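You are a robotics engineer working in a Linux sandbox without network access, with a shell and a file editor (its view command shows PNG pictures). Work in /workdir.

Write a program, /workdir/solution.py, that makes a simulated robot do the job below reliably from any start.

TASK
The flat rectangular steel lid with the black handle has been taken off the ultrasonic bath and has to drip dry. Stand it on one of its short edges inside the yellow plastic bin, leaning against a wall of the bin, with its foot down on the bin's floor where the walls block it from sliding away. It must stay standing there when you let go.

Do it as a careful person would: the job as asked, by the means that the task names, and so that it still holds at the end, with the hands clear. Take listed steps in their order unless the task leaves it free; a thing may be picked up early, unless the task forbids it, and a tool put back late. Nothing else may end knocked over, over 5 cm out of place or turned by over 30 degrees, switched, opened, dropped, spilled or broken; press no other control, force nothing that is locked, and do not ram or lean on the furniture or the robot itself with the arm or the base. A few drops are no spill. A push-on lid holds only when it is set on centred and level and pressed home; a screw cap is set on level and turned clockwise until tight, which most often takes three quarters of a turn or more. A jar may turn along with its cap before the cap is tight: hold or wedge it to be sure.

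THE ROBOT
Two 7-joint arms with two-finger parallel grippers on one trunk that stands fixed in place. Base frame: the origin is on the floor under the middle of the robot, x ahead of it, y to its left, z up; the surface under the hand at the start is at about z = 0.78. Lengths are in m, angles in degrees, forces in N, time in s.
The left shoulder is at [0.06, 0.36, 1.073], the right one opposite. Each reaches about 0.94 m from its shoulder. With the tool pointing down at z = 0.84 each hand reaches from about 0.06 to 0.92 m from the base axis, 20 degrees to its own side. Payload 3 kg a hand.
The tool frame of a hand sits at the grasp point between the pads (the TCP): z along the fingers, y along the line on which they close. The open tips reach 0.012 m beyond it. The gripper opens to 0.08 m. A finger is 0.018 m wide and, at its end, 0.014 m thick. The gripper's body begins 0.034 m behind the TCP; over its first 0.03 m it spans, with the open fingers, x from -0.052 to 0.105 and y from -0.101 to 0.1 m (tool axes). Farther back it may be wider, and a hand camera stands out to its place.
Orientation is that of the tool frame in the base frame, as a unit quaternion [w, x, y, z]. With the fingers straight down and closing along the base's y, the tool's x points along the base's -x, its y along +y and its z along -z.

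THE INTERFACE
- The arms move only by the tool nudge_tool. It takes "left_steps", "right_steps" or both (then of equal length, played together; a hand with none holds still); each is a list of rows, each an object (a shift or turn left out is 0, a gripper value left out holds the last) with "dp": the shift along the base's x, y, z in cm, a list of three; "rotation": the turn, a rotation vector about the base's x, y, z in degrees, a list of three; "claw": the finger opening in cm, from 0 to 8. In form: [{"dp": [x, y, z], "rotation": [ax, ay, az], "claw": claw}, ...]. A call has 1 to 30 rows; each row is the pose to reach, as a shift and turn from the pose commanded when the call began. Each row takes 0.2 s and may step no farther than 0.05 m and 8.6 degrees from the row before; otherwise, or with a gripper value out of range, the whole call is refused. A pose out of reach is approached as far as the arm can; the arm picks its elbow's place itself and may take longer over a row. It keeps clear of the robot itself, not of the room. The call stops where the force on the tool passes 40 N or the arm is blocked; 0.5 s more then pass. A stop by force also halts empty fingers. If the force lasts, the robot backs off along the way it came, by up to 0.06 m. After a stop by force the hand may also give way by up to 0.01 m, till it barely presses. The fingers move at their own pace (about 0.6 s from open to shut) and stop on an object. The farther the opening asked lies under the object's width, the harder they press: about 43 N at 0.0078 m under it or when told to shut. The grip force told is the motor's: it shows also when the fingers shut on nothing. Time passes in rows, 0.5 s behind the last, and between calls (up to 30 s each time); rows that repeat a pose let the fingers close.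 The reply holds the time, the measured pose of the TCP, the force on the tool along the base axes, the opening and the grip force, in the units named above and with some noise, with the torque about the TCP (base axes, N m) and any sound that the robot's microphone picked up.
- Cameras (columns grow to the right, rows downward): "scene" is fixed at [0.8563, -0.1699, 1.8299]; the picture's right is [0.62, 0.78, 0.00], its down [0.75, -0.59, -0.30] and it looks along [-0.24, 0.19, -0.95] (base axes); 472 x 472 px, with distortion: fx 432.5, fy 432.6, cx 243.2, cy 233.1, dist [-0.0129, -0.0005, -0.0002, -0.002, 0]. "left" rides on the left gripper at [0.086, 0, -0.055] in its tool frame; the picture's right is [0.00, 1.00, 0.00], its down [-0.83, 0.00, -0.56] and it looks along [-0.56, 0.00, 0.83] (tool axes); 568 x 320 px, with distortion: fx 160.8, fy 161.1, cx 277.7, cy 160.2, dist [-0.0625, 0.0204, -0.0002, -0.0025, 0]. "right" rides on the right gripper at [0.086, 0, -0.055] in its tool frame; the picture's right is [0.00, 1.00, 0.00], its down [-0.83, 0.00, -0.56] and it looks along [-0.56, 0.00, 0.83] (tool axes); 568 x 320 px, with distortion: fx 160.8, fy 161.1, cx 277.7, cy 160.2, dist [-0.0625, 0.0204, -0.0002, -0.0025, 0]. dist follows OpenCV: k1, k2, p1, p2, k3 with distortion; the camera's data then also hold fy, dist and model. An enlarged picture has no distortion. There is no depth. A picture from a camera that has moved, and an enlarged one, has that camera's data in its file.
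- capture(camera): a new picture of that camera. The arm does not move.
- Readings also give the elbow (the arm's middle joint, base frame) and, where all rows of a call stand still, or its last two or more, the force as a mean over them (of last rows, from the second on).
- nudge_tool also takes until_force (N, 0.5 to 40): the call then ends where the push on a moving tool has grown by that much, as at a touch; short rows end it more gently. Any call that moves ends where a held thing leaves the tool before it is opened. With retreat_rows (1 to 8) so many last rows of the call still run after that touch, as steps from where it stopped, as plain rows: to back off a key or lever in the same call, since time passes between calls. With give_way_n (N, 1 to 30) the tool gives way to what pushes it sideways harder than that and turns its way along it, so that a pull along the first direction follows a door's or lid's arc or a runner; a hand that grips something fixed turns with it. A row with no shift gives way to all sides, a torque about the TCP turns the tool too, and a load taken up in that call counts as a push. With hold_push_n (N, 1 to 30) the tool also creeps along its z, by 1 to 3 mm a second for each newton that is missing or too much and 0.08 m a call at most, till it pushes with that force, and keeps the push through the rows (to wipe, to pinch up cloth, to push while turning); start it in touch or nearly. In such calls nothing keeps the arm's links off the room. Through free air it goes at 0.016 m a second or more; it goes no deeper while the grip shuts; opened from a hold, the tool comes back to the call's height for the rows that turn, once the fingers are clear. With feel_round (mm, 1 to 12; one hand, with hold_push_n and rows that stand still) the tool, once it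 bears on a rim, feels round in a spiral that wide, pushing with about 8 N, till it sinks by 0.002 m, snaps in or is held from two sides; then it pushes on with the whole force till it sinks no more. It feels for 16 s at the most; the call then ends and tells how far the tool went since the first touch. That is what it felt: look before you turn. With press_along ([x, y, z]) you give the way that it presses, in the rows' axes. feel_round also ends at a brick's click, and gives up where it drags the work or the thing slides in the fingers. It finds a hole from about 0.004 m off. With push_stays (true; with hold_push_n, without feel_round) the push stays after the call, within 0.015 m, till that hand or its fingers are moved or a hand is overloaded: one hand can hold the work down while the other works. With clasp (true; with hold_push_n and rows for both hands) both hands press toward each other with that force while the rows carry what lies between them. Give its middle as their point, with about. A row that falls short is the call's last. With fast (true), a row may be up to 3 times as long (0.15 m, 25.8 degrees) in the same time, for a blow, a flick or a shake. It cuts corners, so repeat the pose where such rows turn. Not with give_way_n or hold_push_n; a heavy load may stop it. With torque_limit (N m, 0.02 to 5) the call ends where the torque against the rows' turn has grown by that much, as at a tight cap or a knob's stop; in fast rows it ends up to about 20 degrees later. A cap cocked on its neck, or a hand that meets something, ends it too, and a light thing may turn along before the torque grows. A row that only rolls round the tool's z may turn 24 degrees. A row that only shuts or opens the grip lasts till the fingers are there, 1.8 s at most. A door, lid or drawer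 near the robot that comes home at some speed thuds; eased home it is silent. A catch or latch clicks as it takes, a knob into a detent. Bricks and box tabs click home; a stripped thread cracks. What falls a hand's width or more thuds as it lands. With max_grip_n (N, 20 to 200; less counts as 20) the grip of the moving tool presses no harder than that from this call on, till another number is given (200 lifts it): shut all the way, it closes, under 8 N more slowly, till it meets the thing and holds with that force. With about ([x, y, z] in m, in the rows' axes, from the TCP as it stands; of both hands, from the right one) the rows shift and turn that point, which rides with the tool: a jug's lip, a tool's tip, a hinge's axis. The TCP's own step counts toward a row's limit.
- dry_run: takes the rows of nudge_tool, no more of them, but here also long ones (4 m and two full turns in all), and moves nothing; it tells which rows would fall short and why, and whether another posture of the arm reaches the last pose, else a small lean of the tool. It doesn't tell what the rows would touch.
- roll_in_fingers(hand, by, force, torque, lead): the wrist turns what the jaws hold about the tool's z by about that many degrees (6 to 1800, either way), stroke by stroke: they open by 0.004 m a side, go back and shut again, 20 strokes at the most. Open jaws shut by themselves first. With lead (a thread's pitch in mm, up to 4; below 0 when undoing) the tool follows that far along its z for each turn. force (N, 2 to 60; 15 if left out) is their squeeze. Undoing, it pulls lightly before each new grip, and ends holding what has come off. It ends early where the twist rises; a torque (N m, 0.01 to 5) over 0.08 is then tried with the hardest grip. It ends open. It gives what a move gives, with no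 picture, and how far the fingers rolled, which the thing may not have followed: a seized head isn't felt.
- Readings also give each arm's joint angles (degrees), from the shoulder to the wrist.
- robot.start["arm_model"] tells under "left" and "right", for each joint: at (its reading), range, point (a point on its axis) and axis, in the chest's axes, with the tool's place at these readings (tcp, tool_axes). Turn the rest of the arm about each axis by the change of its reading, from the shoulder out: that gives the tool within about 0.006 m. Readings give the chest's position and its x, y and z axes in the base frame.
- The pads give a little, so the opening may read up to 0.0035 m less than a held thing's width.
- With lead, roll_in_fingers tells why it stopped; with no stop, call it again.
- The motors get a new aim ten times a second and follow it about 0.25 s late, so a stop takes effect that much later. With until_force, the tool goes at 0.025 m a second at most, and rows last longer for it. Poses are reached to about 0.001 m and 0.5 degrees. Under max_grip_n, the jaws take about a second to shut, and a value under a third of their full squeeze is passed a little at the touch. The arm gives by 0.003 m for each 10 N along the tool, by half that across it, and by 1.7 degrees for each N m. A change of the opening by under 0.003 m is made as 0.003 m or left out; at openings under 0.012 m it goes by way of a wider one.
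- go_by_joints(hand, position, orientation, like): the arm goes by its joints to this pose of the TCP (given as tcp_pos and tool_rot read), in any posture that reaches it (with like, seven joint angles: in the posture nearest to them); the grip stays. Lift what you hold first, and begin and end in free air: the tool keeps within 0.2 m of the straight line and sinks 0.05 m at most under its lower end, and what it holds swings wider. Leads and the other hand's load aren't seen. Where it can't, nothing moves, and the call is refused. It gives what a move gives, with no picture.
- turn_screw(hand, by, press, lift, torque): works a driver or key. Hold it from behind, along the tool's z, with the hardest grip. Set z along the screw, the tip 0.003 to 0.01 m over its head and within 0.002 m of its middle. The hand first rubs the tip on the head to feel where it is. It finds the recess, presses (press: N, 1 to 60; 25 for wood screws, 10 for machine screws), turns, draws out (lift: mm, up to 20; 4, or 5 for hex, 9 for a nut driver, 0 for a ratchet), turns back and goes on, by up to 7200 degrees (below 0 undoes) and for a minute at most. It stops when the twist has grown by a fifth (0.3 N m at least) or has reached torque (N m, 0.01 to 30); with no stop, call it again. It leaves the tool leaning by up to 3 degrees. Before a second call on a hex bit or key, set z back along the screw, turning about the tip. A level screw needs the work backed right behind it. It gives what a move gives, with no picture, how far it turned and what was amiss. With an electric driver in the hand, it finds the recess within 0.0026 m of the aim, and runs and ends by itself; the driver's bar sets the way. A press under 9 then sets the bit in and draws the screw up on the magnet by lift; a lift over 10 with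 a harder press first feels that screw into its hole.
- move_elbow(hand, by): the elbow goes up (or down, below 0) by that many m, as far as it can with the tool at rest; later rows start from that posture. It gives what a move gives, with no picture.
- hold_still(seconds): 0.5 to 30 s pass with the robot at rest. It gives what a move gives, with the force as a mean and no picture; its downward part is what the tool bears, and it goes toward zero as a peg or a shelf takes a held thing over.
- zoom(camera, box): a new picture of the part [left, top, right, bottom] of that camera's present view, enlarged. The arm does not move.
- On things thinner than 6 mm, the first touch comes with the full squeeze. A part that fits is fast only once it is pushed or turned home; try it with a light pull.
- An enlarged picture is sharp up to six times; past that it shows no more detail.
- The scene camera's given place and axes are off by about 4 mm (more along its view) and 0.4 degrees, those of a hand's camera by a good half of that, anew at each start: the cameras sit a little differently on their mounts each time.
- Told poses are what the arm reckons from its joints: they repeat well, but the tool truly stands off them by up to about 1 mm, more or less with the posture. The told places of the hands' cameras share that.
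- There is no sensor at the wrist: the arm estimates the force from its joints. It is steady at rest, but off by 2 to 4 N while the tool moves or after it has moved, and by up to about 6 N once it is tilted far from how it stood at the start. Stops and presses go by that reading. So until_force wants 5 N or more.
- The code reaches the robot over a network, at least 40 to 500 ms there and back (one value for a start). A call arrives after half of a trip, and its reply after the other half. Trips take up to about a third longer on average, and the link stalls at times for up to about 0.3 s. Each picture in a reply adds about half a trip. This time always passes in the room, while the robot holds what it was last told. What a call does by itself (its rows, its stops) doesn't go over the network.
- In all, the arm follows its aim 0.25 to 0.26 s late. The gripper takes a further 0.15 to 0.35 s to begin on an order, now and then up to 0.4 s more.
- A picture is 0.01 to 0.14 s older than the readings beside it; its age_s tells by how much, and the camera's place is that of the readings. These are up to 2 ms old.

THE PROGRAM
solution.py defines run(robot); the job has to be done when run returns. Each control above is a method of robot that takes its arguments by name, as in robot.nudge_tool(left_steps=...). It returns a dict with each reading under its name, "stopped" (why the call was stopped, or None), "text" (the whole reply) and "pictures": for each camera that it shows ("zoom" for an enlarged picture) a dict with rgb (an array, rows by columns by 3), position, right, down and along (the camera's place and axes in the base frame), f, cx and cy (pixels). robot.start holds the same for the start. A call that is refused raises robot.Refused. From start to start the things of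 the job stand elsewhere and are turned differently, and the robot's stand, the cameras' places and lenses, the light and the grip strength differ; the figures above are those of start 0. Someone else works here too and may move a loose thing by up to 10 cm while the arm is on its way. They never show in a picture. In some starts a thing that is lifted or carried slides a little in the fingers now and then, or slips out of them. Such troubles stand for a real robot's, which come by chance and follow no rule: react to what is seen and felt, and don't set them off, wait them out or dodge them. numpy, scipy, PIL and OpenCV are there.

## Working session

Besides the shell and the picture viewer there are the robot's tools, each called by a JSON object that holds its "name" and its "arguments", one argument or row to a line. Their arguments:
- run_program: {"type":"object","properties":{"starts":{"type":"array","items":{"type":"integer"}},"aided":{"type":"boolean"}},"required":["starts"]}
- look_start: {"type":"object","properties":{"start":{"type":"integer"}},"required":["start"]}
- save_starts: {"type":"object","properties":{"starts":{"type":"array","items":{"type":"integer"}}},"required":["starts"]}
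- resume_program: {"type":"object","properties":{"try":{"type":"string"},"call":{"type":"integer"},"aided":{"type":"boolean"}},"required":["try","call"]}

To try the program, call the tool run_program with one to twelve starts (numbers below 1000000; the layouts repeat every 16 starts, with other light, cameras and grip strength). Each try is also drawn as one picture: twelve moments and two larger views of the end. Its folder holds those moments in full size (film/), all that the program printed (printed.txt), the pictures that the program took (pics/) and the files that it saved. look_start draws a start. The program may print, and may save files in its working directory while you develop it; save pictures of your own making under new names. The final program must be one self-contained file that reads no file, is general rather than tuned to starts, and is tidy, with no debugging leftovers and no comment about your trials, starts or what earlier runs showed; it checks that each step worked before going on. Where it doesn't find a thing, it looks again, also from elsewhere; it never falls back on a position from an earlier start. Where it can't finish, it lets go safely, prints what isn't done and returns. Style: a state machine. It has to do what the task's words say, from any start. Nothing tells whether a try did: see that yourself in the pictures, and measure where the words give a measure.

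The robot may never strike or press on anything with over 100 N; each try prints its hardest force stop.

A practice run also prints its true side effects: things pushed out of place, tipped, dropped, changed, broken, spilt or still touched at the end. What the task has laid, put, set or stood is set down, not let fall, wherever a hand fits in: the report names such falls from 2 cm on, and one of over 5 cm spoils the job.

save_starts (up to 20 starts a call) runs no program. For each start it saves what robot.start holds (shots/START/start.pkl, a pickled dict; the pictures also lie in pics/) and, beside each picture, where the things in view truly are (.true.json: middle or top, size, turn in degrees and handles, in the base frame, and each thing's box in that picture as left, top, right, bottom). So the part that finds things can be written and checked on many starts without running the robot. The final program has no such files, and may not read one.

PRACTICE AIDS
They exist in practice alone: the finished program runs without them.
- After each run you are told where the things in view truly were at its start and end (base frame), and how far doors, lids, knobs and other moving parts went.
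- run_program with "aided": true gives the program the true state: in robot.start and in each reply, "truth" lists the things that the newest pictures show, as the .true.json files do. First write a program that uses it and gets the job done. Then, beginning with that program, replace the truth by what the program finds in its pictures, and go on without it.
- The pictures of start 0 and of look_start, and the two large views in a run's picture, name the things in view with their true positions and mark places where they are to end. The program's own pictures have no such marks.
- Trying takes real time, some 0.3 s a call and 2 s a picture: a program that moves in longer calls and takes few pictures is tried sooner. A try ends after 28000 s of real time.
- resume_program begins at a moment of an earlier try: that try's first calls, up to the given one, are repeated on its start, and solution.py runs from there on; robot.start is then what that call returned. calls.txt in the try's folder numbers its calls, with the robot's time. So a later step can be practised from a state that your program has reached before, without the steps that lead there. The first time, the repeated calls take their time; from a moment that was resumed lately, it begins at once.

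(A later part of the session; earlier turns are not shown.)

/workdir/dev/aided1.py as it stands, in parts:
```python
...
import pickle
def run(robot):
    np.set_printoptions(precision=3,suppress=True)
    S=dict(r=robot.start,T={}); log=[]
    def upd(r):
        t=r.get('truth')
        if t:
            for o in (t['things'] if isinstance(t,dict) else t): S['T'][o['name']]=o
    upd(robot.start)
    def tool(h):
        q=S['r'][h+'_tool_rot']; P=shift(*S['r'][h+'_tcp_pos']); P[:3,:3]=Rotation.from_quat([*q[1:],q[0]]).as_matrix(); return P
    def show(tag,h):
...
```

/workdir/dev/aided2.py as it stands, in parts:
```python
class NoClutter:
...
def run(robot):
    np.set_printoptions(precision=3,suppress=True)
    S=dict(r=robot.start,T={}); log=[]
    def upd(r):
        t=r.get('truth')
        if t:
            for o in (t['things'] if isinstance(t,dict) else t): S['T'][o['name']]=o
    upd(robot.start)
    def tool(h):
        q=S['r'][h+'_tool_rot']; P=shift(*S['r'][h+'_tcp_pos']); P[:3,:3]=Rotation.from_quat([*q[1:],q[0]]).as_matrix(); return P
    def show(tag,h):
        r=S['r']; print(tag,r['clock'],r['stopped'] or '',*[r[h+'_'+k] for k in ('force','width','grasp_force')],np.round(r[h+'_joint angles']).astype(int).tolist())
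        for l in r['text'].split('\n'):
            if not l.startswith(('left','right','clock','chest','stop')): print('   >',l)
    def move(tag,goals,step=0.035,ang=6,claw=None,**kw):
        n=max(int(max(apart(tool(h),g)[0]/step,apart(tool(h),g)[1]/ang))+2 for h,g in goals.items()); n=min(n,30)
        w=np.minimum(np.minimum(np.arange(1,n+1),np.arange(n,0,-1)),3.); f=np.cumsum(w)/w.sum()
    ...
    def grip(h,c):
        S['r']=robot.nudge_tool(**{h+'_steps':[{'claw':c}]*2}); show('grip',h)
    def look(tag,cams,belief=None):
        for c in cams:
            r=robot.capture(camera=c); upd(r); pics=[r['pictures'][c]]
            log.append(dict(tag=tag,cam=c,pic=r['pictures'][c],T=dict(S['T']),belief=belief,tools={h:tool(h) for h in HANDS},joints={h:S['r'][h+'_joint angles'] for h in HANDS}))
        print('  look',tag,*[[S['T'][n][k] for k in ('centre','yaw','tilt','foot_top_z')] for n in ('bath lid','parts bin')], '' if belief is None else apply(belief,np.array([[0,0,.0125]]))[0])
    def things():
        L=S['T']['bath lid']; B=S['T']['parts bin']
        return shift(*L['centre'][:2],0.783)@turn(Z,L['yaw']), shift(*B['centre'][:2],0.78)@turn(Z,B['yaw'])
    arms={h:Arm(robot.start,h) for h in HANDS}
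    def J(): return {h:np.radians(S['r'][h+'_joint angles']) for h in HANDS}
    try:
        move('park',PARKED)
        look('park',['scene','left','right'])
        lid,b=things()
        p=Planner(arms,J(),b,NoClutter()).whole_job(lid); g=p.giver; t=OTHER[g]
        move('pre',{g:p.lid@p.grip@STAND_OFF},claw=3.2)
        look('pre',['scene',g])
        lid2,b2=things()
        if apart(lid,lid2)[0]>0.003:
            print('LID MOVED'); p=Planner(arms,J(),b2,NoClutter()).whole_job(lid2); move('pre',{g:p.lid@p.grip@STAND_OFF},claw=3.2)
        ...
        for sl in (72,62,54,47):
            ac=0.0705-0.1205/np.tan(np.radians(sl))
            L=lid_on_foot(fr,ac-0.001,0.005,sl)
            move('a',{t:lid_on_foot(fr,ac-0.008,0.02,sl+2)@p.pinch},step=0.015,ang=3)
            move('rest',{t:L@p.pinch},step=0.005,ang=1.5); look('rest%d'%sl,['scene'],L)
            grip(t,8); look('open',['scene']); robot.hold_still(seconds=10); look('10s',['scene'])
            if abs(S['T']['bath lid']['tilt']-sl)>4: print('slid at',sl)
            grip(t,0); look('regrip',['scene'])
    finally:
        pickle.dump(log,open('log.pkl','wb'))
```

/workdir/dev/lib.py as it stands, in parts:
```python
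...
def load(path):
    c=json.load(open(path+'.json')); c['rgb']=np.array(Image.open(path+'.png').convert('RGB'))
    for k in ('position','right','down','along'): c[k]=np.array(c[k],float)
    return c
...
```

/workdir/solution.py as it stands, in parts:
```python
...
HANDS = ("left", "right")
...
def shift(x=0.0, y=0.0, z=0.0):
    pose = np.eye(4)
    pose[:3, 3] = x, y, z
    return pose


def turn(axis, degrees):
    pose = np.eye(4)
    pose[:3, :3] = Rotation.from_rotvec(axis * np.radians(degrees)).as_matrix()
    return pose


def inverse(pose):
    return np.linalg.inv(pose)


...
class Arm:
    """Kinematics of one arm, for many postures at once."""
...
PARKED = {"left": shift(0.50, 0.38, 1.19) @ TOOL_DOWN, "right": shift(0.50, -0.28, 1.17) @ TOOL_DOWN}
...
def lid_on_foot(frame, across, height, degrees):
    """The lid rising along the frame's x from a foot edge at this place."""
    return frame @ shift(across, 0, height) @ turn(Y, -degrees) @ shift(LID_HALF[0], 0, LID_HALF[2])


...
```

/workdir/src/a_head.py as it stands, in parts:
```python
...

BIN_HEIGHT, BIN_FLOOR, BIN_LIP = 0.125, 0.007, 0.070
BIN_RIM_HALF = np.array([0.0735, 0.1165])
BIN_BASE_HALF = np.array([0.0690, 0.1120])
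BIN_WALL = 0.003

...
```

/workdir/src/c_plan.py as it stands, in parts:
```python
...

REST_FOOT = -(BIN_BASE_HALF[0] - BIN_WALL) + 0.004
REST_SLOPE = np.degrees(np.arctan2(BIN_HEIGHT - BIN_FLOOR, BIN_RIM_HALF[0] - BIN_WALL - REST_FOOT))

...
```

{"name": "run_program", "arguments": {
  "starts": [11],
  "aided": true
}}

```text
start 11: the program ran to its end; ended at 120 s after 67 calls; force stops 0; side effects: none; picture: runs/007_start11/film.png
truly, at the start (base frame, m): bath lid middle [0.803, 0.274, 0.796], turned -60.0 degrees; parts bin middle [0.924, -0.033, 0.842], turned -132.0 degrees; valve spring middle [0.772, -0.279, 0.805], turned -90.0 degrees; valve spring middle [0.772, -0.321, 0.805], turned -50.0 degrees; engine valve middle [0.83, -0.279, 0.835], turned -90.0 degrees; engine valve middle [0.83, -0.321, 0.835], turned -90.0 degrees; valve spring middle [0.772, -0.363, 0.805], turned -10.0 degrees; engine valve middle [0.83, -0.363, 0.835], turned -90.0 degrees; valve spring middle [0.772, -0.405, 0.805], turned 30.0 degrees; long steel tray middle [0.8, -0.379, 0.791], turned -90.0 degrees
truly, at the end (base frame, m): bath lid middle [0.905, -0.055, 0.882], turned -132.0 degrees; parts bin middle [0.92, -0.038, 0.842], turned -132.0 degrees; engine valve middle [0.83, -0.279, 0.835], turned -90.0 degrees; valve spring middle [0.772, -0.279, 0.805], turned -90.0 degrees; engine valve middle [0.83, -0.321, 0.835], turned -90.0 degrees; valve spring middle [0.772, -0.321, 0.805], turned -50.0 degrees; air pressure selector middle [1.077, -0.171, 0.814], turned to 45.0 degrees (shut -45.0, open 45.0); engine valve middle [0.83, -0.363, 0.835], turned -90.0 degrees; valve spring middle [0.772, -0.363, 0.805], turned -10.0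 degrees; long steel tray middle [0.8, -0.379, 0.791], turned -90.0 degrees; engine valve middle [0.83, -0.405, 0.835], turned -90.0 degrees; felt dauber middle [0.98, -0.37, 0.813], turned -90.0 degrees; valve spring middle [0.772, -0.405, 0.805], turned 30.0 degrees; blow-off hood middle [1.187, -0.23, 1.064], turned to -0.0 degrees (shut 0.0, open 105.0); blow-off stop button middle [1.082, -0.378, 0.808], slid to -0.0 (shut 0.0, open 0.004); blow-off start button middle [1.082, -0.43, 0.808], slid to -0.0 (shut 0.0, open 0.004)
truly, parts that move: measure button slides from 0 (shut) to 4 (open) mm: -0 at the start, -0 to -0 on the way, -0 at the end; tester probe slides from 0 (shut) to 110 (open) mm: 0 at the start, 0 to 0 on the way, 0 at the end; air valve lever turns from 0 (shut) to 90 (open) degrees: 0 at the start, 0 to 0 on the way, 0 at the end; air pressure selector turns from -45 (shut) to 45 (open) degrees: 45 at the start, 45 to 45 on the way, 45 at the end; blow-off hood turns from 0 (shut) to 105 (open) degrees: -0 at the start, -0 to -0 on the way, -0 at the end; blow-off stop button slides from 0 (shut) to 4 (open) mm: -0 at the start, -0 to -0 on the way, -0 at the end; blow-off start button slides from 0 (shut) to 4 (open) mm: -0 at the start, -0 to -0 on the way, -0 at the end
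, -15, 49, 24, 64, 50]
  look regrip [[0.909, -0.049, 0.882], -132.0, 41, [0.784, 0.981]] [[0.925, -0.032, 0.842], -132.0, 0, [0.78, 0.905]] 
a 62.1  [0.5, -2.5, -0.4] 0.0 30.6 [23, 47, -13, 63, 29, 51, 44]
rest 64.0  [2.6, 0.1, -0.3] 0.0 30.9 [22, 44, -11, 71, 32, 46, 39]
  look rest62 [[0.909, -0.049, 0.882], -132.0, 41, [0.784, 0.981]] [[0.925, -0.032, 0.842], -132.0, 0, [0.78, 0.905]] [ 0.888 -0.073  0.908]
grip 66.2  [-0.2, 0.6, 0.9] 0.0798 0.1 [22, 44, -11, 71, 32, 45, 39]
  look open [[0.909, -0.049, 0.882], -132.0, 41, [0.784, 0.981]] [[0.925, -0.032, 0.842], -132.0, 0, [0.78, 0.905]] 
  look 10s [[0.909, -0.049, 0.882], -132.0, 41, [0.784, 0.981]] [[0.925, -0.032, 0.842], -132.0, 0, [0.78, 0.905]] 
slid at 62
grip 79.5  [-0.1, 0.5, 1.0] 0.0 31.2 [22, 44, -11, 71, 32, 45, 39]
  look regrip [[0.909, -0.049, 0.882], -132.0, 41, [0.784, 0.981]] [[0.925, -0.032, 0.842], -132.0, 0, [0.78, 0.905]] 
a 81.2  [1.1, -2.1, -1.9] 0.0 31.0 [21, 44, -8, 73, 37, 39, 35]
rest 83.1  [0.2, -1.3, 1.0] 0.0 31.8 [19, 42, -5, 79, 41, 34, 29]
  look rest54 [[0.909, -0.049, 0.882], -132.0, 41, [0.784, 0.981]] [[0.925, -0.032, 0.842], -132.0, 0, [0.78, 0.905]] [ 0.893 -0.067  0.9  ]
grip 85.5  [0.4, -1.3, 1.0] 0.0799 0.0 [19, 42, -5, 79, 41, 34, 29]
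  look open [[0.909, -0.049, 0.882], -132.0, 41, [0.784, 0.981]] [[0.925, -0.032, 0.842], -132.0, 0, [0.78, 0.905]] 
  look 10s [[0.909, -0.049, 0.882], -132.0, 41, [0.784, 0.981]] [[0.925, -0.032, 0.842], -132.0, 0, [0.78, 0.905]] 
slid at 54
grip 98.8  [0.4, -1.3, 1.0] 0.0 31.9 [19, 42, -5, 79, 41, 34, 29]
  look regrip [[0.909, -0.049, 0.882], -132.0, 41, [0.784, 0.981]] [[0.925, -0.032, 0.842], -132.0, 0, [0.78, 0.905]] 
a 100.5  [0.2, -1.3, -1.1] 0.0 31.8 [17, 43, -1, 78, 46, 30, 24]
rest 102.4  [2.6, -0.2, 1.7] 0.0 31.6 [14, 42, 3, 82, 50, 26, 18]
   SHORT 0.00544079107878823 0.25539926963868365
  look rest47 [[0.907, -0.052, 0.883], -131.0, 40, [0.787, 0.979]] [[0.923, -0.034, 0.844], -132.0, 2, [0.78, 0.909]] [ 0.9   -0.059  0.891]
grip 105.8  [-0.2, -2.8, 6.4] 0.0797 0.0 [14, 42, 2, 82, 49, 27, 18]
  look open [[0.889, -0.073, 0.892], -131.0, 25, [0.821, 0.962]] [[0.91, -0.049, 0.86], -131.0, 16, [0.779, 0.94]] 
  look 10s [[0.889, -0.073, 0.892], -131.0, 25, [0.822, 0.962]] [[0.91, -0.049, 0.86], -131.0, 16, [0.779, 0.941]] 
slid at 47
grip 119.1  [2.6, -0.7, -0.3] 0.0 32.2 [14, 42, 3, 82, 50, 26, 17]
  look regrip [[0.905, -0.055, 0.882], -132.0, 41, [0.784, 0.981]] [[0.92, -0.038, 0.842], -132.0, 0, [0.78, 0.905]]
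```

```bash
cd /workdir; grep -A9 "look over" runs/007_start11/printed.txt; cat runs/007_start11/calls.txt | sed -n 30,40p
```

```text
  look over [[0.887, -0.074, 1.019], -132.0, 39, [0.924, 1.113]] [[0.924, -0.033, 0.842], -132.0, 0, [0.78, 0.905]] [ 0.887 -0.074  1.019]
a 42.0  [2.3, -0.6, -2.5] 0.0057 41.2 [22, 66, -22, 25, 30, 76, 53]
   SHORT 0.004028632565546966 1.4073122098074053
rest 43.9  [1.1, 0.4, 0.5] 0.0057 41.2 [23, 54, -15, 49, 24, 64, 50]
  look rest72 [[0.886, -0.074, 0.913], -132.0, 72, [0.784, 1.043]] [[0.924, -0.033, 0.842], -132.0, 0, [0.78, 0.905]] [ 0.886 -0.075  0.914]
grip 46.9  [1.6, -0.9, -1.7] 0.0799 0.0 [23, 54, -15, 49, 24, 64, 50]
  look open [[0.909, -0.049, 0.882], -132.0, 41, [0.784, 0.981]] [[0.925, -0.032, 0.842], -132.0, 0, [0.78, 0.905]] 
  look 10s [[0.909, -0.049, 0.882], -132.0, 41, [0.784, 0.981]] [[0.925, -0.032, 0.842], -132.0, 0, [0.78, 0.905]] 
slid at 72
grip 60.2  [1.6, -1.0, -1.9] 0.0 30.7 [23, 54, -15, 49, 24, 64, 50]
30 37.5 s capture
31 37.8 s capture
32 42.0 s nudge_tool
33 43.9 s nudge_tool
34 44.1 s capture
35 46.9 s nudge_tool
36 47.1 s capture
37 58.0 s hold_still
38 58.2 s capture
39 60.2 s nudge_tool
40 60.4 s capture
```

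```bash
cd /workdir; python3 - <<'EOF'
s=open('dev/aided1.py').read()
a=s.index("        move('park',PARKED)"); b=s.index("    finally:")
s=s[:a]+'''        t='right'; pinch=shift(0.112)@turn(Y,-90)@turn(Z,90)
        if (tool(t)@inverse(pinch))[2,2]<0: pinch=pinch@turn(Z,180)
        fr=shift(0.924,-0.033,0.78)@turn(Z,-132)
        sl=SL
        ac=0.0705-0.1205/np.tan(np.radians(sl))
        L=lid_on_foot(fr,ac-0.001,0.005,sl)
        move('a',{t:lid_on_foot(fr,ac-0.02,0.03,sl-4)@pinch},step=0.015,ang=3)
        move('rest',{t:L@pinch},step=0.003,ang=1); look('rest%d'%sl,['scene'],L)
        grip(t,1.2);look('open',['scene']);grip(t,2.0);look('open',['scene']);grip(t,8); look('open',['scene']); robot.hold_still(seconds=10); look('10s',['scene'])
'''+s[b:]
s=s.replace("arms={h:Arm(robot.start,h) for h in HANDS}","").replace("upd(robot.start)\n","S['r']=robot.hold_still(seconds=0.5)\n")
open('dev/aided2.py','w').write(s)
EOF
cat src/*.py dev/aided2.py > solution.py; echo "SL=62" >> solution.py
```

```text
(no output)
```

{"name": "resume_program", "arguments": {
  "try": "007_start11",
  "call": 31,
  "aided": true
}}

```text
start 11: the program ran to its end; ended at 61 s after 12 calls; force stops 0; side effects: none; picture: runs/008_start11/film.png
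truly, at the start (base frame, m): bath lid middle [0.803, 0.274, 0.796], turned -60.0 degrees; parts bin middle [0.924, -0.033, 0.842], turned -132.0 degrees; valve spring middle [0.772, -0.279, 0.805], turned -90.0 degrees; valve spring middle [0.772, -0.321, 0.805], turned -50.0 degrees; engine valve middle [0.83, -0.279, 0.835], turned -90.0 degrees; engine valve middle [0.83, -0.321, 0.835], turned -90.0 degrees; valve spring middle [0.772, -0.363, 0.805], turned -10.0 degrees; engine valve middle [0.83, -0.363, 0.835], turned -90.0 degrees; valve spring middle [0.772, -0.405, 0.805], turned 30.0 degrees; long steel tray middle [0.8, -0.379, 0.791], turned -90.0 degrees
truly, at the end (base frame, m): bath lid middle [0.909, -0.049, 0.882], turned -131.0 degrees; parts bin middle [0.924, -0.033, 0.842], turned -131.0 degrees; engine valve middle [0.83, -0.279, 0.835], turned -90.0 degrees; valve spring middle [0.772, -0.279, 0.805], turned -90.0 degrees; engine valve middle [0.83, -0.321, 0.835], turned -90.0 degrees; valve spring middle [0.772, -0.321, 0.805], turned -50.0 degrees; air pressure selector middle [1.077, -0.171, 0.814], turned to 45.0 degrees (shut -45.0, open 45.0); engine valve middle [0.83, -0.363, 0.835], turned -90.0 degrees; valve spring middle [0.772, -0.363, 0.805], turned -10.0 degrees; long steel tray middle [0.8, -0.379, 0.791], turned -90.0 degrees; engine valve middle [0.83, -0.405, 0.835], turned -90.0 degrees; felt dauber middle [0.98, -0.37, 0.813], turned -90.0 degrees; valve spring middle [0.772, -0.405, 0.805], turned 30.0 degrees; blow-off hood middle [1.187, -0.23, 1.064], turned to -0.0 degrees (shut 0.0, open 105.0); blow-off stop button middle [1.082, -0.378, 0.808], slid to -0.0 (shut 0.0, open 0.004); blow-off start button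 middle [1.082, -0.43, 0.808], slid to -0.0 (shut 0.0, open 0.004)
truly, parts that move: measure button slides from 0 (shut) to 4 (open) mm: -0 at the start, -0 to -0 on the way, -0 at the end; tester probe slides from 0 (shut) to 110 (open) mm: 0 at the start, 0 to 0 on the way, 0 at the end; air valve lever turns from 0 (shut) to 90 (open) degrees: 0 at the start, 0 to 0 on the way, 0 at the end; air pressure selector turns from -45 (shut) to 45 (open) degrees: 45 at the start, 45 to 45 on the way, 45 at the end; blow-off hood turns from 0 (shut) to 105 (open) degrees: -0 at the start, -0 to -0 on the way, -0 at the end; blow-off stop button slides from 0 (shut) to 4 (open) mm: -0 at the start, -0 to -0 on the way, -0 at the end; blow-off start button slides from 0 (shut) to 4 (open) mm: -0 at the start, -0 to -0 on the way, -0 at the end
a 41.5  [0.8, -0.8, -1.5] 0.0059 41.1 [24, 43, -14, 72, 39, 43, 35]
rest 43.6  [1.0, -0.4, -0.3] 0.0057 41.0 [25, 45, -15, 71, 36, 46, 38]
  look rest62 [[0.888, -0.073, 0.907], -133.0, 62, [0.784, 1.031]] [[0.924, -0.033, 0.842], -132.0, 0, [0.78, 0.905]] [ 0.888 -0.073  0.908]
grip 45.4  [1.3, 0.9, 0.2] 0.0119 0.0 [25, 45, -15, 71, 35, 46, 38]
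  look open [[0.888, -0.073, 0.906], -132.0, 61, [0.784, 1.028]] [[0.924, -0.033, 0.842], -132.0, 0, [0.78, 0.905]] 
grip 47.3  [1.2, 0.8, 0.4] 0.02 0.3 [25, 45, -15, 71, 35, 46, 38]
  look open [[0.888, -0.073, 0.905], -131.0, 60, [0.784, 1.026]] [[0.924, -0.033, 0.842], -132.0, 0, [0.78, 0.905]] 
grip 49.5  [1.7, 1.1, 0.8] 0.0798 0.1 [25, 45, -15, 71, 35, 46, 38]
  look open [[0.909, -0.049, 0.882], -131.0, 41, [0.784, 0.981]] [[0.924, -0.033, 0.842], -131.0, 0, [0.78, 0.905]] 
  look 10s [[0.909, -0.049, 0.882], -131.0, 41, [0.784, 0.981]] [[0.924, -0.033, 0.842], -131.0, 0, [0.78, 0.905]]
```

```bash
cd /workdir; echo "SL=52" >> solution.py
```

```text
(no output)
```

{"name": "resume_program", "arguments": {
  "try": "007_start11",
  "call": 31,
  "aided": true
}}

```text
start 11: the program ran to its end; ended at 61 s after 12 calls; force stops 0; side effects: none; picture: runs/009_start11/film.png
truly, at the start (base frame, m): bath lid middle [0.803, 0.274, 0.796], turned -60.0 degrees; parts bin middle [0.924, -0.033, 0.842], turned -132.0 degrees; valve spring middle [0.772, -0.279, 0.805], turned -90.0 degrees; valve spring middle [0.772, -0.321, 0.805], turned -50.0 degrees; engine valve middle [0.83, -0.279, 0.835], turned -90.0 degrees; engine valve middle [0.83, -0.321, 0.835], turned -90.0 degrees; valve spring middle [0.772, -0.363, 0.805], turned -10.0 degrees; engine valve middle [0.83, -0.363, 0.835], turned -90.0 degrees; valve spring middle [0.772, -0.405, 0.805], turned 30.0 degrees; long steel tray middle [0.8, -0.379, 0.791], turned -90.0 degrees
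truly, at the end (base frame, m): bath lid middle [0.908, -0.049, 0.882], turned -132.0 degrees; parts bin middle [0.924, -0.033, 0.842], turned -132.0 degrees; engine valve middle [0.83, -0.279, 0.835], turned -90.0 degrees; valve spring middle [0.772, -0.279, 0.805], turned -90.0 degrees; engine valve middle [0.83, -0.321, 0.835], turned -90.0 degrees; valve spring middle [0.772, -0.321, 0.805], turned -50.0 degrees; air pressure selector middle [1.077, -0.171, 0.814], turned to 45.0 degrees (shut -45.0, open 45.0); engine valve middle [0.83, -0.363, 0.835], turned -90.0 degrees; valve spring middle [0.772, -0.363, 0.805], turned -10.0 degrees; long steel tray middle [0.8, -0.379, 0.791], turned -90.0 degrees; engine valve middle [0.83, -0.405, 0.835], turned -90.0 degrees; felt dauber middle [0.98, -0.37, 0.813], turned -90.0 degrees; valve spring middle [0.772, -0.405, 0.805], turned 30.0 degrees; blow-off hood middle [1.187, -0.23, 1.064], turned to -0.0 degrees (shut 0.0, open 105.0); blow-off stop button middle [1.082, -0.378, 0.808], slid to -0.0 (shut 0.0, open 0.004); blow-off start button middle [1.082, -0.43, 0.808], slid to -0.0 (shut 0.0, open 0.004)
truly, parts that move: air pressure selector turns from -45 (shut) to 45 (open) degrees: 45 at the start, 45 to 45 on the way, 45 at the end; blow-off hood turns from 0 (shut) to 105 (open) degrees: -0 at the start, -0 to -0 on the way, -0 at the end; blow-off stop button slides from 0 (shut) to 4 (open) mm: -0 at the start, -0 to -0 on the way, -0 at the end; blow-off start button slides from 0 (shut) to 4 (open) mm: -0 at the start, -0 to -0 on the way, -0 at the end
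a 41.5  [0.8, -0.9, -1.3] 0.0057 41.0 [20, 41, -6, 80, 53, 31, 19]
rest 43.6  [0.9, -1.0, 0.0] 0.0059 40.9 [22, 42, -9, 80, 48, 34, 24]
  look rest52 [[0.894, -0.065, 0.897], -132.0, 52, [0.784, 1.011]] [[0.924, -0.033, 0.842], -132.0, 0, [0.78, 0.905]] [ 0.895 -0.066  0.898]
grip 45.4  [1.5, -0.5, -0.6] 0.0119 0.1 [22, 42, -9, 80, 48, 34, 24]
  look open [[0.895, -0.065, 0.896], -132.0, 51, [0.784, 1.007]] [[0.924, -0.033, 0.842], -132.0, 0, [0.78, 0.905]] 
grip 47.3  [1.3, -0.5, -0.4] 0.02 0.3 [22, 42, -9, 80, 48, 34, 24]
  look open [[0.896, -0.063, 0.893], -131.0, 49, [0.784, 1.002]] [[0.924, -0.033, 0.842], -132.0, 0, [0.78, 0.905]] 
grip 49.5  [1.6, -1.0, -0.2] 0.0797 0.1 [22, 42, -9, 80, 48, 34, 24]
  look open [[0.908, -0.049, 0.882], -132.0, 41, [0.784, 0.981]] [[0.924, -0.033, 0.842], -132.0, 0, [0.78, 0.905]] 
  look 10s [[0.908, -0.049, 0.882], -132.0, 41, [0.784, 0.981]] [[0.924, -0.033, 0.842], -132.0, 0, [0.78, 0.905]]
```

```bash
cd /workdir; python3 - <<'EOF'
p='src/a_head.py'; s=open(p).read()
s=s.replace("BIN_HEIGHT, BIN_FLOOR, BIN_LIP = 0.125, 0.007, 0.070","BIN_HEIGHT, BIN_FLOOR, BIN_LIP = 0.125, 0.004, 0.070").replace("BIN_WALL = 0.003","BIN_INSIDE = 0.071             # from the middle to the inner face of a long wall")
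open(p,'w').write(s)
p='src/c_plan.py'; s=open(p).read()
s=s.replace("REST_FOOT = -(BIN_BASE_HALF[0] - BIN_WALL) + 0.004","REST_FOOT = 0.004 - BIN_INSIDE").replace("BIN_RIM_HALF[0] - BIN_WALL - REST_FOOT","BIN_INSIDE - REST_FOOT")
open(p,'w').write(s)
s=open('dev/aided1.py').read()
s=s.replace("def run(robot):\n","def run(robot):\n    import sys; sys.stdout=open('out.txt','w',buffering=1)\n")
open('dev/aided1.py','w').write(s)
EOF
cat src/*.py dev/aided1.py > solution.py
```

```text
(no output)
```

{"name": "run_program", "arguments": {
  "starts": [16,17,18,19,20,21,22,23],
  "aided": true
}}

```text
start 16: the program ran to its end; ended at 15 s after 15 calls; force stops 0; side effects: none; picture: runs/010_start16/film.png
truly, at the start (base frame, m): bath lid middle [0.763, 0.251, 0.796], turned -154.0 degrees; parts bin middle [0.744, -0.153, 0.842], turned 51.0 degrees; tester probe middle [1.027, 0.28, 1.089], slid to 0.0 (shut 0.0, open 0.11); lab beaker middle [0.78, 0.47, 0.827], turned -90.0 degrees; valve spring middle [0.722, -0.35, 0.805], turned -90.0 degrees; valve spring middle [0.722, -0.392, 0.805], turned -50.0 degrees; engine valve middle [0.78, -0.35, 0.835], turned -90.0 degrees; valve spring middle [0.722, -0.434, 0.805], turned -10.0 degrees; engine valve middle [0.78, -0.392, 0.835], turned -90.0 degrees; engine valve middle [0.78, -0.434, 0.835], turned -90.0 degrees; valve spring middle [0.722, -0.476, 0.805], turned 30.0 degrees
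truly, at the end (base frame, m): bath lid middle [0.716, 0.187, 0.796], turned -141.0 degrees; parts bin middle [0.744, -0.153, 0.842], turned 51.0 degrees; tester probe middle [1.027, 0.28, 1.089], slid to 0.0 (shut 0.0, open 0.11); measure button middle [1.062, 0.23, 0.92], slid to -0.0 (shut 0.0, open 0.004); lab beaker middle [0.78, 0.47, 0.827], turned -90.0 degrees; lab beaker middle [0.94, 0.47, 0.827], turned -90.0 degrees; valve spring middle [0.722, -0.35, 0.805], turned -90.0 degrees; valve spring middle [0.722, -0.392, 0.805], turned -50.0 degrees; air valve lever middle [1.14, 0.119, 0.848], turned to 0.0 degrees (shut 0.0, open 90.0)
truly, parts that move: tester probe slides from 0 (shut) to 110 (open) mm: 0 at the start, 0 to 0 on the way, 0 at the end; measure button slides from 0 (shut) to 4 (open) mm: -0 at the start, -0 to -0 on the way, -0 at the end; air valve lever turns from 0 (shut) to 90 (open) degrees: 0 at the start, 0 to 0 on the way, 0 at the end; rinse water lever turns from 0 (shut) to 80 (open) degrees: 0 at the start, 0 to 0 on the way, 0 at the end

start 17: the program ran to its end; ended at 45 s after 42 calls; force stops 0; side effects: none; picture: runs/010_start17/film.png
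truly, at the start (base frame, m): bath lid middle [0.829, 0.206, 0.796], turned 113.0 degrees; parts bin middle [0.854, -0.134, 0.842], turned 45.0 degrees; valve spring middle [0.722, -0.416, 0.805], turned -90.0 degrees; valve spring middle [0.722, -0.458, 0.805], turned -50.0 degrees; engine valve middle [0.78, -0.416, 0.835], turned -90.0 degrees; engine valve middle [0.78, -0.458, 0.835], turned -90.0 degrees; valve spring middle [0.722, -0.5, 0.805], turned -10.0 degrees; engine valve middle [0.78, -0.5, 0.835], turned -90.0 degrees
truly, at the end (base frame, m): bath lid middle [0.839, -0.15, 0.882], turned 45.0 degrees; parts bin middle [0.855, -0.133, 0.842], turned 45.0 degrees; valve spring middle [0.722, -0.416, 0.805], turned -90.0 degrees
truly, parts that move: measure button slides from 0 (shut) to 4 (open) mm: -0 at the start, -0 to -0 on the way, -0 at the end; tester probe slides from 0 (shut) to 110 (open) mm: 0 at the start, 0 to 0 on the way, 0 at the end; air valve lever turns from 0 (shut) to 90 (open) degrees: 0 at the start, 0 to 0 on the way, 0 at the end; air pressure selector turns from -45 (shut) to 45 (open) degrees: 45 at the start, 45 to 45 on the way, 45 at the end; blow-off hood turns from 0 (shut) to 105 (open) degrees: -0 at the start, -0 to -0 on the way, -0 at the end; blow-off stop button slides from 0 (shut) to 4 (open) mm: -0 at the start, -0 to -0 on the way, -0 at the end; blow-off start button slides from 0 (shut) to 4 (open) mm: -0 at the start, -0 to -0 on the way, -0 at the end

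start 18: the program ran to its end; ended at 57 s after 43 calls; force stops 0; side effects: none; picture: runs/010_start18/film.png
truly, at the start (base frame, m): bath lid middle [0.895, 0.192, 0.796], turned -6.0 degrees; parts bin middle [0.854, -0.095, 0.842], turned 76.0 degrees; valve spring middle [0.67, -0.33, 0.805], turned -90.0 degrees; engine valve middle [0.728, -0.33, 0.835], turned -90.0 degrees; valve spring middle [0.67, -0.372, 0.805], turned -50.0 degrees; engine valve middle [0.728, -0.372, 0.835], turned -90.0 degrees; valve spring middle [0.67, -0.414, 0.805], turned -10.0 degrees
truly, at the end (base frame, m): bath lid middle [0.848, -0.115, 0.882], turned -103.0 degrees; parts bin middle [0.855, -0.094, 0.842], turned 77.0 degrees; valve spring middle [0.67, -0.33, 0.805], turned -90.0 degrees; valve spring middle [0.67, -0.372, 0.805], turned -50.0 degrees; valve spring middle [0.67, -0.414, 0.805], turned -10.0 degrees; engine valve middle [0.728, -0.33, 0.835], turned -90.0 degrees; engine valve middle [0.728, -0.372, 0.835], turned -90.0 degrees; valve spring middle [0.67, -0.456, 0.805], turned 30.0 degrees; engine valve middle [0.728, -0.414, 0.835], turned -90.0 degrees
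truly, parts that move: measure button slides from 0 (shut) to 4 (open) mm: -0 at the start, -0 to -0 on the way, -0 at the end; air valve lever turns from 0 (shut) to 90 (open) degrees: 0 at the start, 0 to 0 on the way, 0 at the end; tester probe slides from 0 (shut) to 110 (open) mm: 0 at the start, 0 to 0 on the way, 0 at the end; air pressure selector turns from -45 (shut) to 45 (open) degrees: 45 at the start, 45 to 45 on the way, 45 at the end; blow-off hood turns from 0 (shut) to 105 (open) degrees: -0 at the start, -0 to -0 on the way, -0 at the end; blow-off stop button slides from 0 (shut) to 4 (open) mm: -0 at the start, -0 to -0 on the way, -0 at the end; blow-off start button slides from 0 (shut) to 4 (open) mm: -0 at the start, -0 to -0 on the way, -0 at the end

start 19: the program ran to its end; ended at 66 s after 42 calls; force stops 0; side effects: none; picture: runs/010_start19/film.png
truly, at the start (base frame, m): bath lid middle [0.741, 0.333, 0.796], turned -6.0 degrees; parts bin middle [0.82, -0.016, 0.842], turned 140.0 degrees; valve spring middle [0.722, -0.22, 0.805], turned -90.0 degrees; valve spring middle [0.722, -0.262, 0.805], turned -50.0 degrees; engine valve middle [0.78, -0.22, 0.835], turned -90.0 degrees; engine valve middle [0.78, -0.262, 0.835], turned -90.0 degrees; valve spring middle [0.722, -0.304, 0.805], turned -10.0 degrees
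truly, at the end (base frame, m): bath lid middle [0.804, -0.004, 0.882], turned 140.0 degrees; parts bin middle [0.822, -0.017, 0.842], turned 140.0 degrees; valve spring middle [0.722, -0.262, 0.805], turned -50.0 degrees; valve spring middle [0.722, -0.304, 0.805], turned -10.0 degrees; valve spring middle [0.722, -0.22, 0.805], turned -90.0 degrees; valve spring middle [0.722, -0.346, 0.805], turned 30.0 degrees
truly, parts that move: tester probe slides from 0 (shut) to 110 (open) mm: 0 at the start, 0 to 0 on the way, 0 at the end; air valve lever turns from 0 (shut) to 90 (open) degrees: 0 at the start, 0 to 0 on the way, 0 at the end; air pressure selector turns from -45 (shut) to 45 (open) degrees: 45 at the start, 45 to 45 on the way, 45 at the end; blow-off hood turns from 0 (shut) to 105 (open) degrees: -0 at the start, -0 to -0 on the way, -0 at the end; measure button slides from 0 (shut) to 4 (open) mm: -0 at the start, -0 to -0 on the way, -0 at the end

start 20: the program ran to its end; ended at 58 s after 42 calls; force stops 0; side effects: none; picture: runs/010_start20/film.png
truly, at the start (base frame, m): bath lid middle [0.742, 0.259, 0.796], turned -96.0 degrees; parts bin middle [0.808, -0.105, 0.842], turned -111.0 degrees; valve spring middle [0.722, -0.282, 0.805], turned -90.0 degrees; valve spring middle [0.722, -0.324, 0.805], turned -50.0 degrees; lab beaker middle [0.78, 0.57, 0.827], turned -90.0 degrees; valve spring middle [0.722, -0.366, 0.805], turned -10.0 degrees; engine valve middle [0.78, -0.282, 0.835], turned -90.0 degrees
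truly, at the end (base frame, m): bath lid middle [0.8, -0.124, 0.882], turned -111.0 degrees; parts bin middle [0.81, -0.103, 0.842], turned -111.0 degrees; valve spring middle [0.722, -0.282, 0.805], turned -90.0 degrees; valve spring middle [0.722, -0.324, 0.805], turned -50.0 degrees; valve spring middle [0.722, -0.366, 0.805], turned -10.0 degrees; valve spring middle [0.722, -0.408, 0.805], turned 30.0 degrees
truly, parts that move: measure button slides from 0 (shut) to 4 (open) mm: -0 at the start, -0 to -0 on the way, -0 at the end; tester probe slides from 0 (shut) to 110 (open) mm: 0 at the start, 0 to 0 on the way, 0 at the end; air valve lever turns from 0 (shut) to 90 (open) degrees: 0 at the start, 0 to 0 on the way, 0 at the end; air pressure selector turns from -45 (shut) to 45 (open) degrees: 45 at the start, 45 to 45 on the way, 45 at the end; blow-off hood turns from 0 (shut) to 105 (open) degrees: -0 at the start, -0 to -0 on the way, -0 at the end; blow-off stop button slides from 0 (shut) to 4 (open) mm: -0 at the start, -0 to -0 on the way, -0 at the end; blow-off start button slides from 0 (shut) to 4 (open) mm: -0 at the start, -0 to -0 on the way, -0 at the end

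start 21: the program ran to its end; ended at 50 s after 43 calls; force stops 0; side effects: none; picture: runs/010_start21/film.png
truly, at the start (base frame, m): bath lid middle [0.766, 0.263, 0.796], turned -26.0 degrees; parts bin middle [0.865, -0.022, 0.842], turned 106.0 degrees; valve spring middle [0.722, -0.279, 0.805], turned -90.0 degrees; engine valve middle [0.78, -0.279, 0.835], turned -90.0 degrees; valve spring middle [0.722, -0.321, 0.805], turned -50.0 degrees; engine valve middle [0.78, -0.321, 0.835], turned -90.0 degrees; valve spring middle [0.722, -0.363, 0.805], turned -10.0 degrees; engine valve middle [0.78, -0.363, 0.835], turned -90.0 degrees; valve spring middle [0.722, -0.405, 0.805], turned 30.0 degrees; engine valve middle [0.78, -0.405, 0.835], turned -90.0 degrees; long steel tray middle [0.75, -0.379, 0.791], turned -90.0 degrees
truly, at the end (base frame, m): bath lid middle [0.871, -0.042, 0.882], turned -74.0 degrees; parts bin middle [0.865, -0.02, 0.842], turned 106.0 degrees; valve spring middle [0.722, -0.279, 0.805], turned -90.0 degrees; valve spring middle [0.722, -0.321, 0.805], turned -50.0 degrees; valve spring middle [0.722, -0.363, 0.805], turned -10.0 degrees; valve spring middle [0.722, -0.405, 0.805], turned 30.0 degrees
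truly, parts that move: measure button slides from 0 (shut) to 4 (open) mm: -0 at the start, -0 to -0 on the way, -0 at the end; tester probe slides from 0 (shut) to 110 (open) mm: 0 at the start, 0 to 0 on the way, 0 at the end; air valve lever turns from 0 (shut) to 90 (open) degrees: 0 at the start, 0 to 0 on the way, 0 at the end; rinse water lever turns from 0 (shut) to 80 (open) degrees: 0 at the start, 0 to 0 on the way, 0 at the end; air pressure selector turns from -45 (shut) to 45 (open) degrees: 45 at the start, 45 to 45 on the way, 45 at the end; blow-off hood turns from 0 (shut) to 105 (open) degrees: -0 at the start, -0 to -0 on the way, -0 at the end; blow-off stop button slides from 0 (shut) to 4 (open) mm: -0 at the start, -0 to -0 on the way, -0 at the end

start 22: the program ran to its end; ended at 19 s after 14 calls; force stops 0; side effects: none; picture: runs/010_start22/film.png
truly, at the start (base frame, m): bath lid middle [0.707, 0.297, 0.796], turned -3.0 degrees; parts bin middle [0.732, 0.05, 0.842], turned 107.0 degrees; lab beaker middle [0.73, 0.52, 0.827], turned -90.0 degrees
truly, at the end (base frame, m): bath lid middle [0.698, 0.392, 0.796], turned 0.0 degrees; parts bin middle [0.732, 0.05, 0.842], turned 107.0 degrees; lab beaker middle [0.73, 0.52, 0.827], turned -90.0 degrees; tester probe middle [0.977, 0.33, 1.089], slid to 0.0 (shut 0.0, open 0.11); lab beaker middle [0.89, 0.52, 0.827], turned -90.0 degrees; valve spring middle [0.672, -0.269, 0.805], turned -50.0 degrees; valve spring middle [0.672, -0.311, 0.805], turned -10.0 degrees; valve spring middle [0.672, -0.227, 0.805], turned -90.0 degrees; valve spring middle [0.672, -0.353, 0.805], turned 30.0 degrees; air valve lever middle [1.09, 0.168, 0.848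], turned to 0.0 degrees (shut 0.0, open 90.0); engine valve middle [0.73, -0.269, 0.835], turned -90.0 degrees; engine valve middle [0.73, -0.311, 0.835], turned -90.0 degrees; engine valve middle [0.73, -0.227, 0.835], turned -90.0 degrees; engine valve middle [0.73, -0.353, 0.835], turned -90.0 degrees; rinse water lever middle [0.95, 0.654, 0.88], turned to 0.0 degrees (shut 0.0, open 80.0); long steel tray middle [0.7, -0.327, 0.791], turned -90.0 degrees
truly, parts that move: tester probe slides from 0 (shut) to 110 (open) mm: 0 at the start, 0 to 0 on the way, 0 at the end; air valve lever turns from 0 (shut) to 90 (open) degrees: 0 at the start, 0 to 0 on the way, 0 at the end; rinse water lever turns from 0 (shut) to 80 (open) degrees: 0 at the start, 0 to 0 on the way, 0 at the end

start 23: the program ran to its end; ended at 15 s after 14 calls; force stops 0; side effects: none; picture: runs/010_start23/film.png
truly, at the start (base frame, m): bath lid middle [0.874, 0.094, 0.796], turned 10.0 degrees; parts bin middle [0.802, -0.139, 0.842], turned 92.0 degrees; valve spring middle [0.684, -0.38, 0.805], turned -90.0 degrees; engine valve middle [0.742, -0.38, 0.835], turned -90.0 degrees; valve spring middle [0.684, -0.422, 0.805], turned -50.0 degrees; engine valve middle [0.742, -0.422, 0.835], turned -90.0 degrees; valve spring middle [0.684, -0.464, 0.805], turned -10.0 degrees; engine valve middle [0.742, -0.464, 0.835], turned -90.0 degrees; valve spring middle [0.684, -0.506, 0.805], turned 30.0 degrees; engine valve middle [0.742, -0.506, 0.835], turned -90.0 degrees; long steel tray middle [0.712, -0.48, 0.791], turned -90.0 degrees; felt dauber middle [0.93, -0.37, 0.813], turned -90.0 degrees
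truly, at the end (base frame, m): bath lid middle [0.804, 0.054, 0.796], turned 10.0 degrees; parts bin middle [0.802, -0.139, 0.842], turned 92.0 degrees; measure button middle [1.062, 0.28, 0.92], slid to -0.0 (shut 0.0, open 0.004); air valve lever middle [1.14, 0.168, 0.848], turned to 0.0 degrees (shut 0.0, open 90.0); tester probe middle [1.027, 0.33, 1.089], slid to 0.0 (shut 0.0, open 0.11); air pressure selector middle [1.027, -0.17, 0.814], turned to 45.0 degrees (shut -45.0, open 45.0); valve spring middle [0.684, -0.38, 0.805], turned -90.0 degrees; blow-off hood middle [1.137, -0.23, 1.064], turned to -0.0 degrees (shut 0.0, open 105.0); valve spring middle [0.684, -0.422, 0.805], turned -50.0 degrees; engine valve middle [0.742, -0.38, 0.835], turned -90.0 degrees; valve spring middle [0.684, -0.464, 0.805], turned -10.0 degrees
truly, parts that move: measure button slides from 0 (shut) to 4 (open) mm: -0 at the start, -0 to -0 on the way, -0 at the end; air valve lever turns from 0 (shut) to 90 (open) degrees: 0 at the start, 0 to 0 on the way, 0 at the end; air pressure selector turns from -45 (shut) to 45 (open) degrees: 45 at the start, 45 to 45 on the way, 45 at the end; tester probe slides from 0 (shut) to 110 (open) mm: 0 at the start, 0 to 0 on the way, 0 at the end; blow-off hood turns from 0 (shut) to 105 (open) degrees: -0 at the start, -0 to -0 on the way, -0 at the end
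```

```bash
cd /workdir; find runs/010_start16 -name out.txt; for s in 16 22 23; do echo == $s; cut -c1-150 $(find runs/010_start$s -name out.txt); done; grep -H -E "SHORT|MOVED|>|stop" $(find runs/010_start{17,18,19,20,21} -name out.txt) | cut -c1-200; cat > dev/slip.py <<'EOF'
import pickle,sys,glob,numpy as np
for d in sys.argv[1:]:
    f=glob.glob(d+'/**/log.pkl',recursive=True)
    if not f: continue
    log=pickle.load(open(f[0],'rb')); out=[]
    for e in log:
        if e['belief'] is not None and e['cam']=='scene':
            B=e['belief']; c=B[:3,3]+0.0125*B[:3,2]
            out.append(f"{e['tag']}{np.round(1000*(np.array(e['T']['bath lid']['centre'])-c)@B[:3,:3]).astype(int).tolist()}")
    print(d,*out)
EOF
python3 dev/slip.py runs/010_*
```

```text
runs/010_start16/out.txt
== 16
park 2.0  [2.4, 0.5, 0.4] 0.08 0.0 [1, -22, -3, 124, -1, 78, -2]
park 2.0  [0.1, 1.3, -1.2] 0.08 0.1 [6, -20, 4, 126, 1, 75, 9]
  look park [[0.763, 0.251, 0.796], -154.0, 0, [0.78, 0.811]] [[0.744, -0.153, 0.842], 51.0, 0, [0.78, 0.905]] 
pre 7.5  [0.1, 1.8, 1.5] 0.032 0.1 [8, 42, 1, 87, -1, 52, 35]
  look pre [[0.763, 0.251, 0.796], -154.0, 0, [0.78, 0.811]] [[0.744, -0.153, 0.842], 51.0, 0, [0.78, 0.905]] 
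down 9.2  [-0.3, 0.8, 2.0] 0.032 0.0 [8, 48, 1, 86, 0, 46, 35]
grip 10.6  [-0.1, 0.7, 1.7] 0.0077 24.3 [8, 48, 1, 86, 0, 46, 35]
  look gripped [[0.763, 0.251, 0.796], -154.0, 0, [0.78, 0.811]] [[0.744, -0.153, 0.842], 51.0, 0, [0.78, 0.905]] [0.763 0.251 0.796]
lift 12.6  [1.2, 1.8, -5.2] 0.0077 23.9 [8, 36, 0, 85, -1, 60, 35]
meet 14.4 stopped in row 7 (left hand): the held thing left the tool; the commanded pose is now the measured one [0.6, 2.1, -1.7] 0.0 19.1 [10, 34, 4,
   > heard: thud
   SHORT 0.08196695850452791 19.163089353754643
  look lost [[0.716, 0.187, 0.796], -141.0, 0, [0.78, 0.811]] [[0.744, -0.153, 0.842], 51.0, 0, [0.78, 0.905]] 
== 22
park 2.3  [-0.5, -1.3, 0.8] 0.0799 0.0 [-6, -22, 3, 124, 1, 78, -4]
park 2.3  [0.1, -0.7, -0.1] 0.0799 0.0 [16, -21, -5, 126, -2, 75, 12]
  look park [[0.707, 0.297, 0.796], -3.0, 0, [0.78, 0.811]] [[0.732, 0.05, 0.842], 107.0, 0, [0.78, 0.905]] 
pre 9.3  [-0.1, -0.6, 0.4] 0.0314 0.0 [0, 31, 6, 104, -5, 44, 6]
  look pre [[0.707, 0.297, 0.796], -3.0, 0, [0.78, 0.811]] [[0.732, 0.05, 0.842], 107.0, 0, [0.78, 0.905]] 
down 12.9  [-0.9, -0.1, 1.7] 0.0314 0.1 [0, 39, 5, 103, -6, 38, 6]
grip 14.6  [-0.9, -0.1, 1.6] 0.0 32.8 [0, 39, 5, 103, -6, 38, 6]
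  look gripped [[0.698, 0.392, 0.796], 0.0, 0, [0.78, 0.811]] [[0.732, 0.05, 0.842], 107.0, 0, [0.78, 0.905]] [0.707 0.297 0.794]
lift 17.5  [-1.3, -0.1, 1.0] 0.0 34.1 [0, 25, 7, 103, -3, 52, 5]
  look lost [[0.698, 0.392, 0.796], 0.0, 0, [0.78, 0.811]] [[0.732, 0.05, 0.842], 107.0, 0, [0.78, 0.905]] 
== 23
park 1.6  [0.1, -0.9, -0.6] 0.0801 0.0 [0, -22, -2, 124, -1, 78, -2]
park 1.6  [0.8, -0.7, -1.4] 0.0801 0.1 [6, -20, 4, 126, 1, 75, 9]
  look park [[0.874, 0.094, 0.796], 10.0, 0, [0.78, 0.811]] [[0.802, -0.139, 0.842], 92.0, 0, [0.78, 0.905]] 
pre 8.3  [-0.3, -1.1, -0.7] 0.0326 0.1 [18, 54, 0, 74, -8, 26, 36]
  look pre [[0.874, 0.094, 0.796], 10.0, 0, [0.78, 0.811]] [[0.802, -0.139, 0.842], 92.0, 0, [0.78, 0.905]] 
down 10.8  [0.4, 1.1, -1.4] 0.0326 0.0 [18, 70, 0, 55, -7, 29, 35]
grip 12.2  [0.7, 0.4, -1.8] 0.0 15.3 [18, 70, 0, 55, -7, 29, 36]
  look gripped [[0.804, 0.054, 0.796], 10.0, 0, [0.78, 0.811]] [[0.802, -0.139, 0.842], 92.0, 0, [0.78, 0.905]] [0.874 0.093 0.796]
lift 14.3  [1.4, 0.1, -2.3] 0.0 15.4 [18, 55, 1, 61, -6, 39, 34]
  look lost [[0.804, 0.054, 0.796], 10.0, 0, [0.78, 0.811]] [[0.802, -0.139, 0.842], 92.0, 0, [0.78, 0.905]] 
runs/010_start18/out.txt:LID MOVED
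runs/010_start21/out.txt:LID MOVED
runs/010_start16
runs/010_start17 meet[0, 0, 1] come[0, 0, 1] held[0, 0, 0] over[0, 0, 0] low[0, 0, 0] rest[0, 0, 0] end[1, 1, -2]
runs/010_start18 meet[1, 0, 1] come[0, 0, 1] held[1, -1, 0] over[1, -1, 0] low[0, -1, 0] rest[1, -1, 0] end[0, -1, -1]
runs/010_start19 meet[0, 1, 0] come[0, 1, 0] held[0, 0, 0] over[-1, 1, -1] low[-2, 1, -1] rest[-1, 2, -1] end[-1, 1, 0]
runs/010_start20 meet[0, 0, 1] come[-1, 0, 1] held[0, -1, 0] over[-1, -1, 0] low[-1, -1, 0] rest[0, -1, 0] end[0, -1, -1]
runs/010_start21 meet[0, 0, 0] come[-1, 0, 0] held[0, 0, -1] over[0, 0, 0] low[0, -1, -1] rest[-1, -1, 0] end[0, 0, -1]
runs/010_start22
runs/010_start23
```

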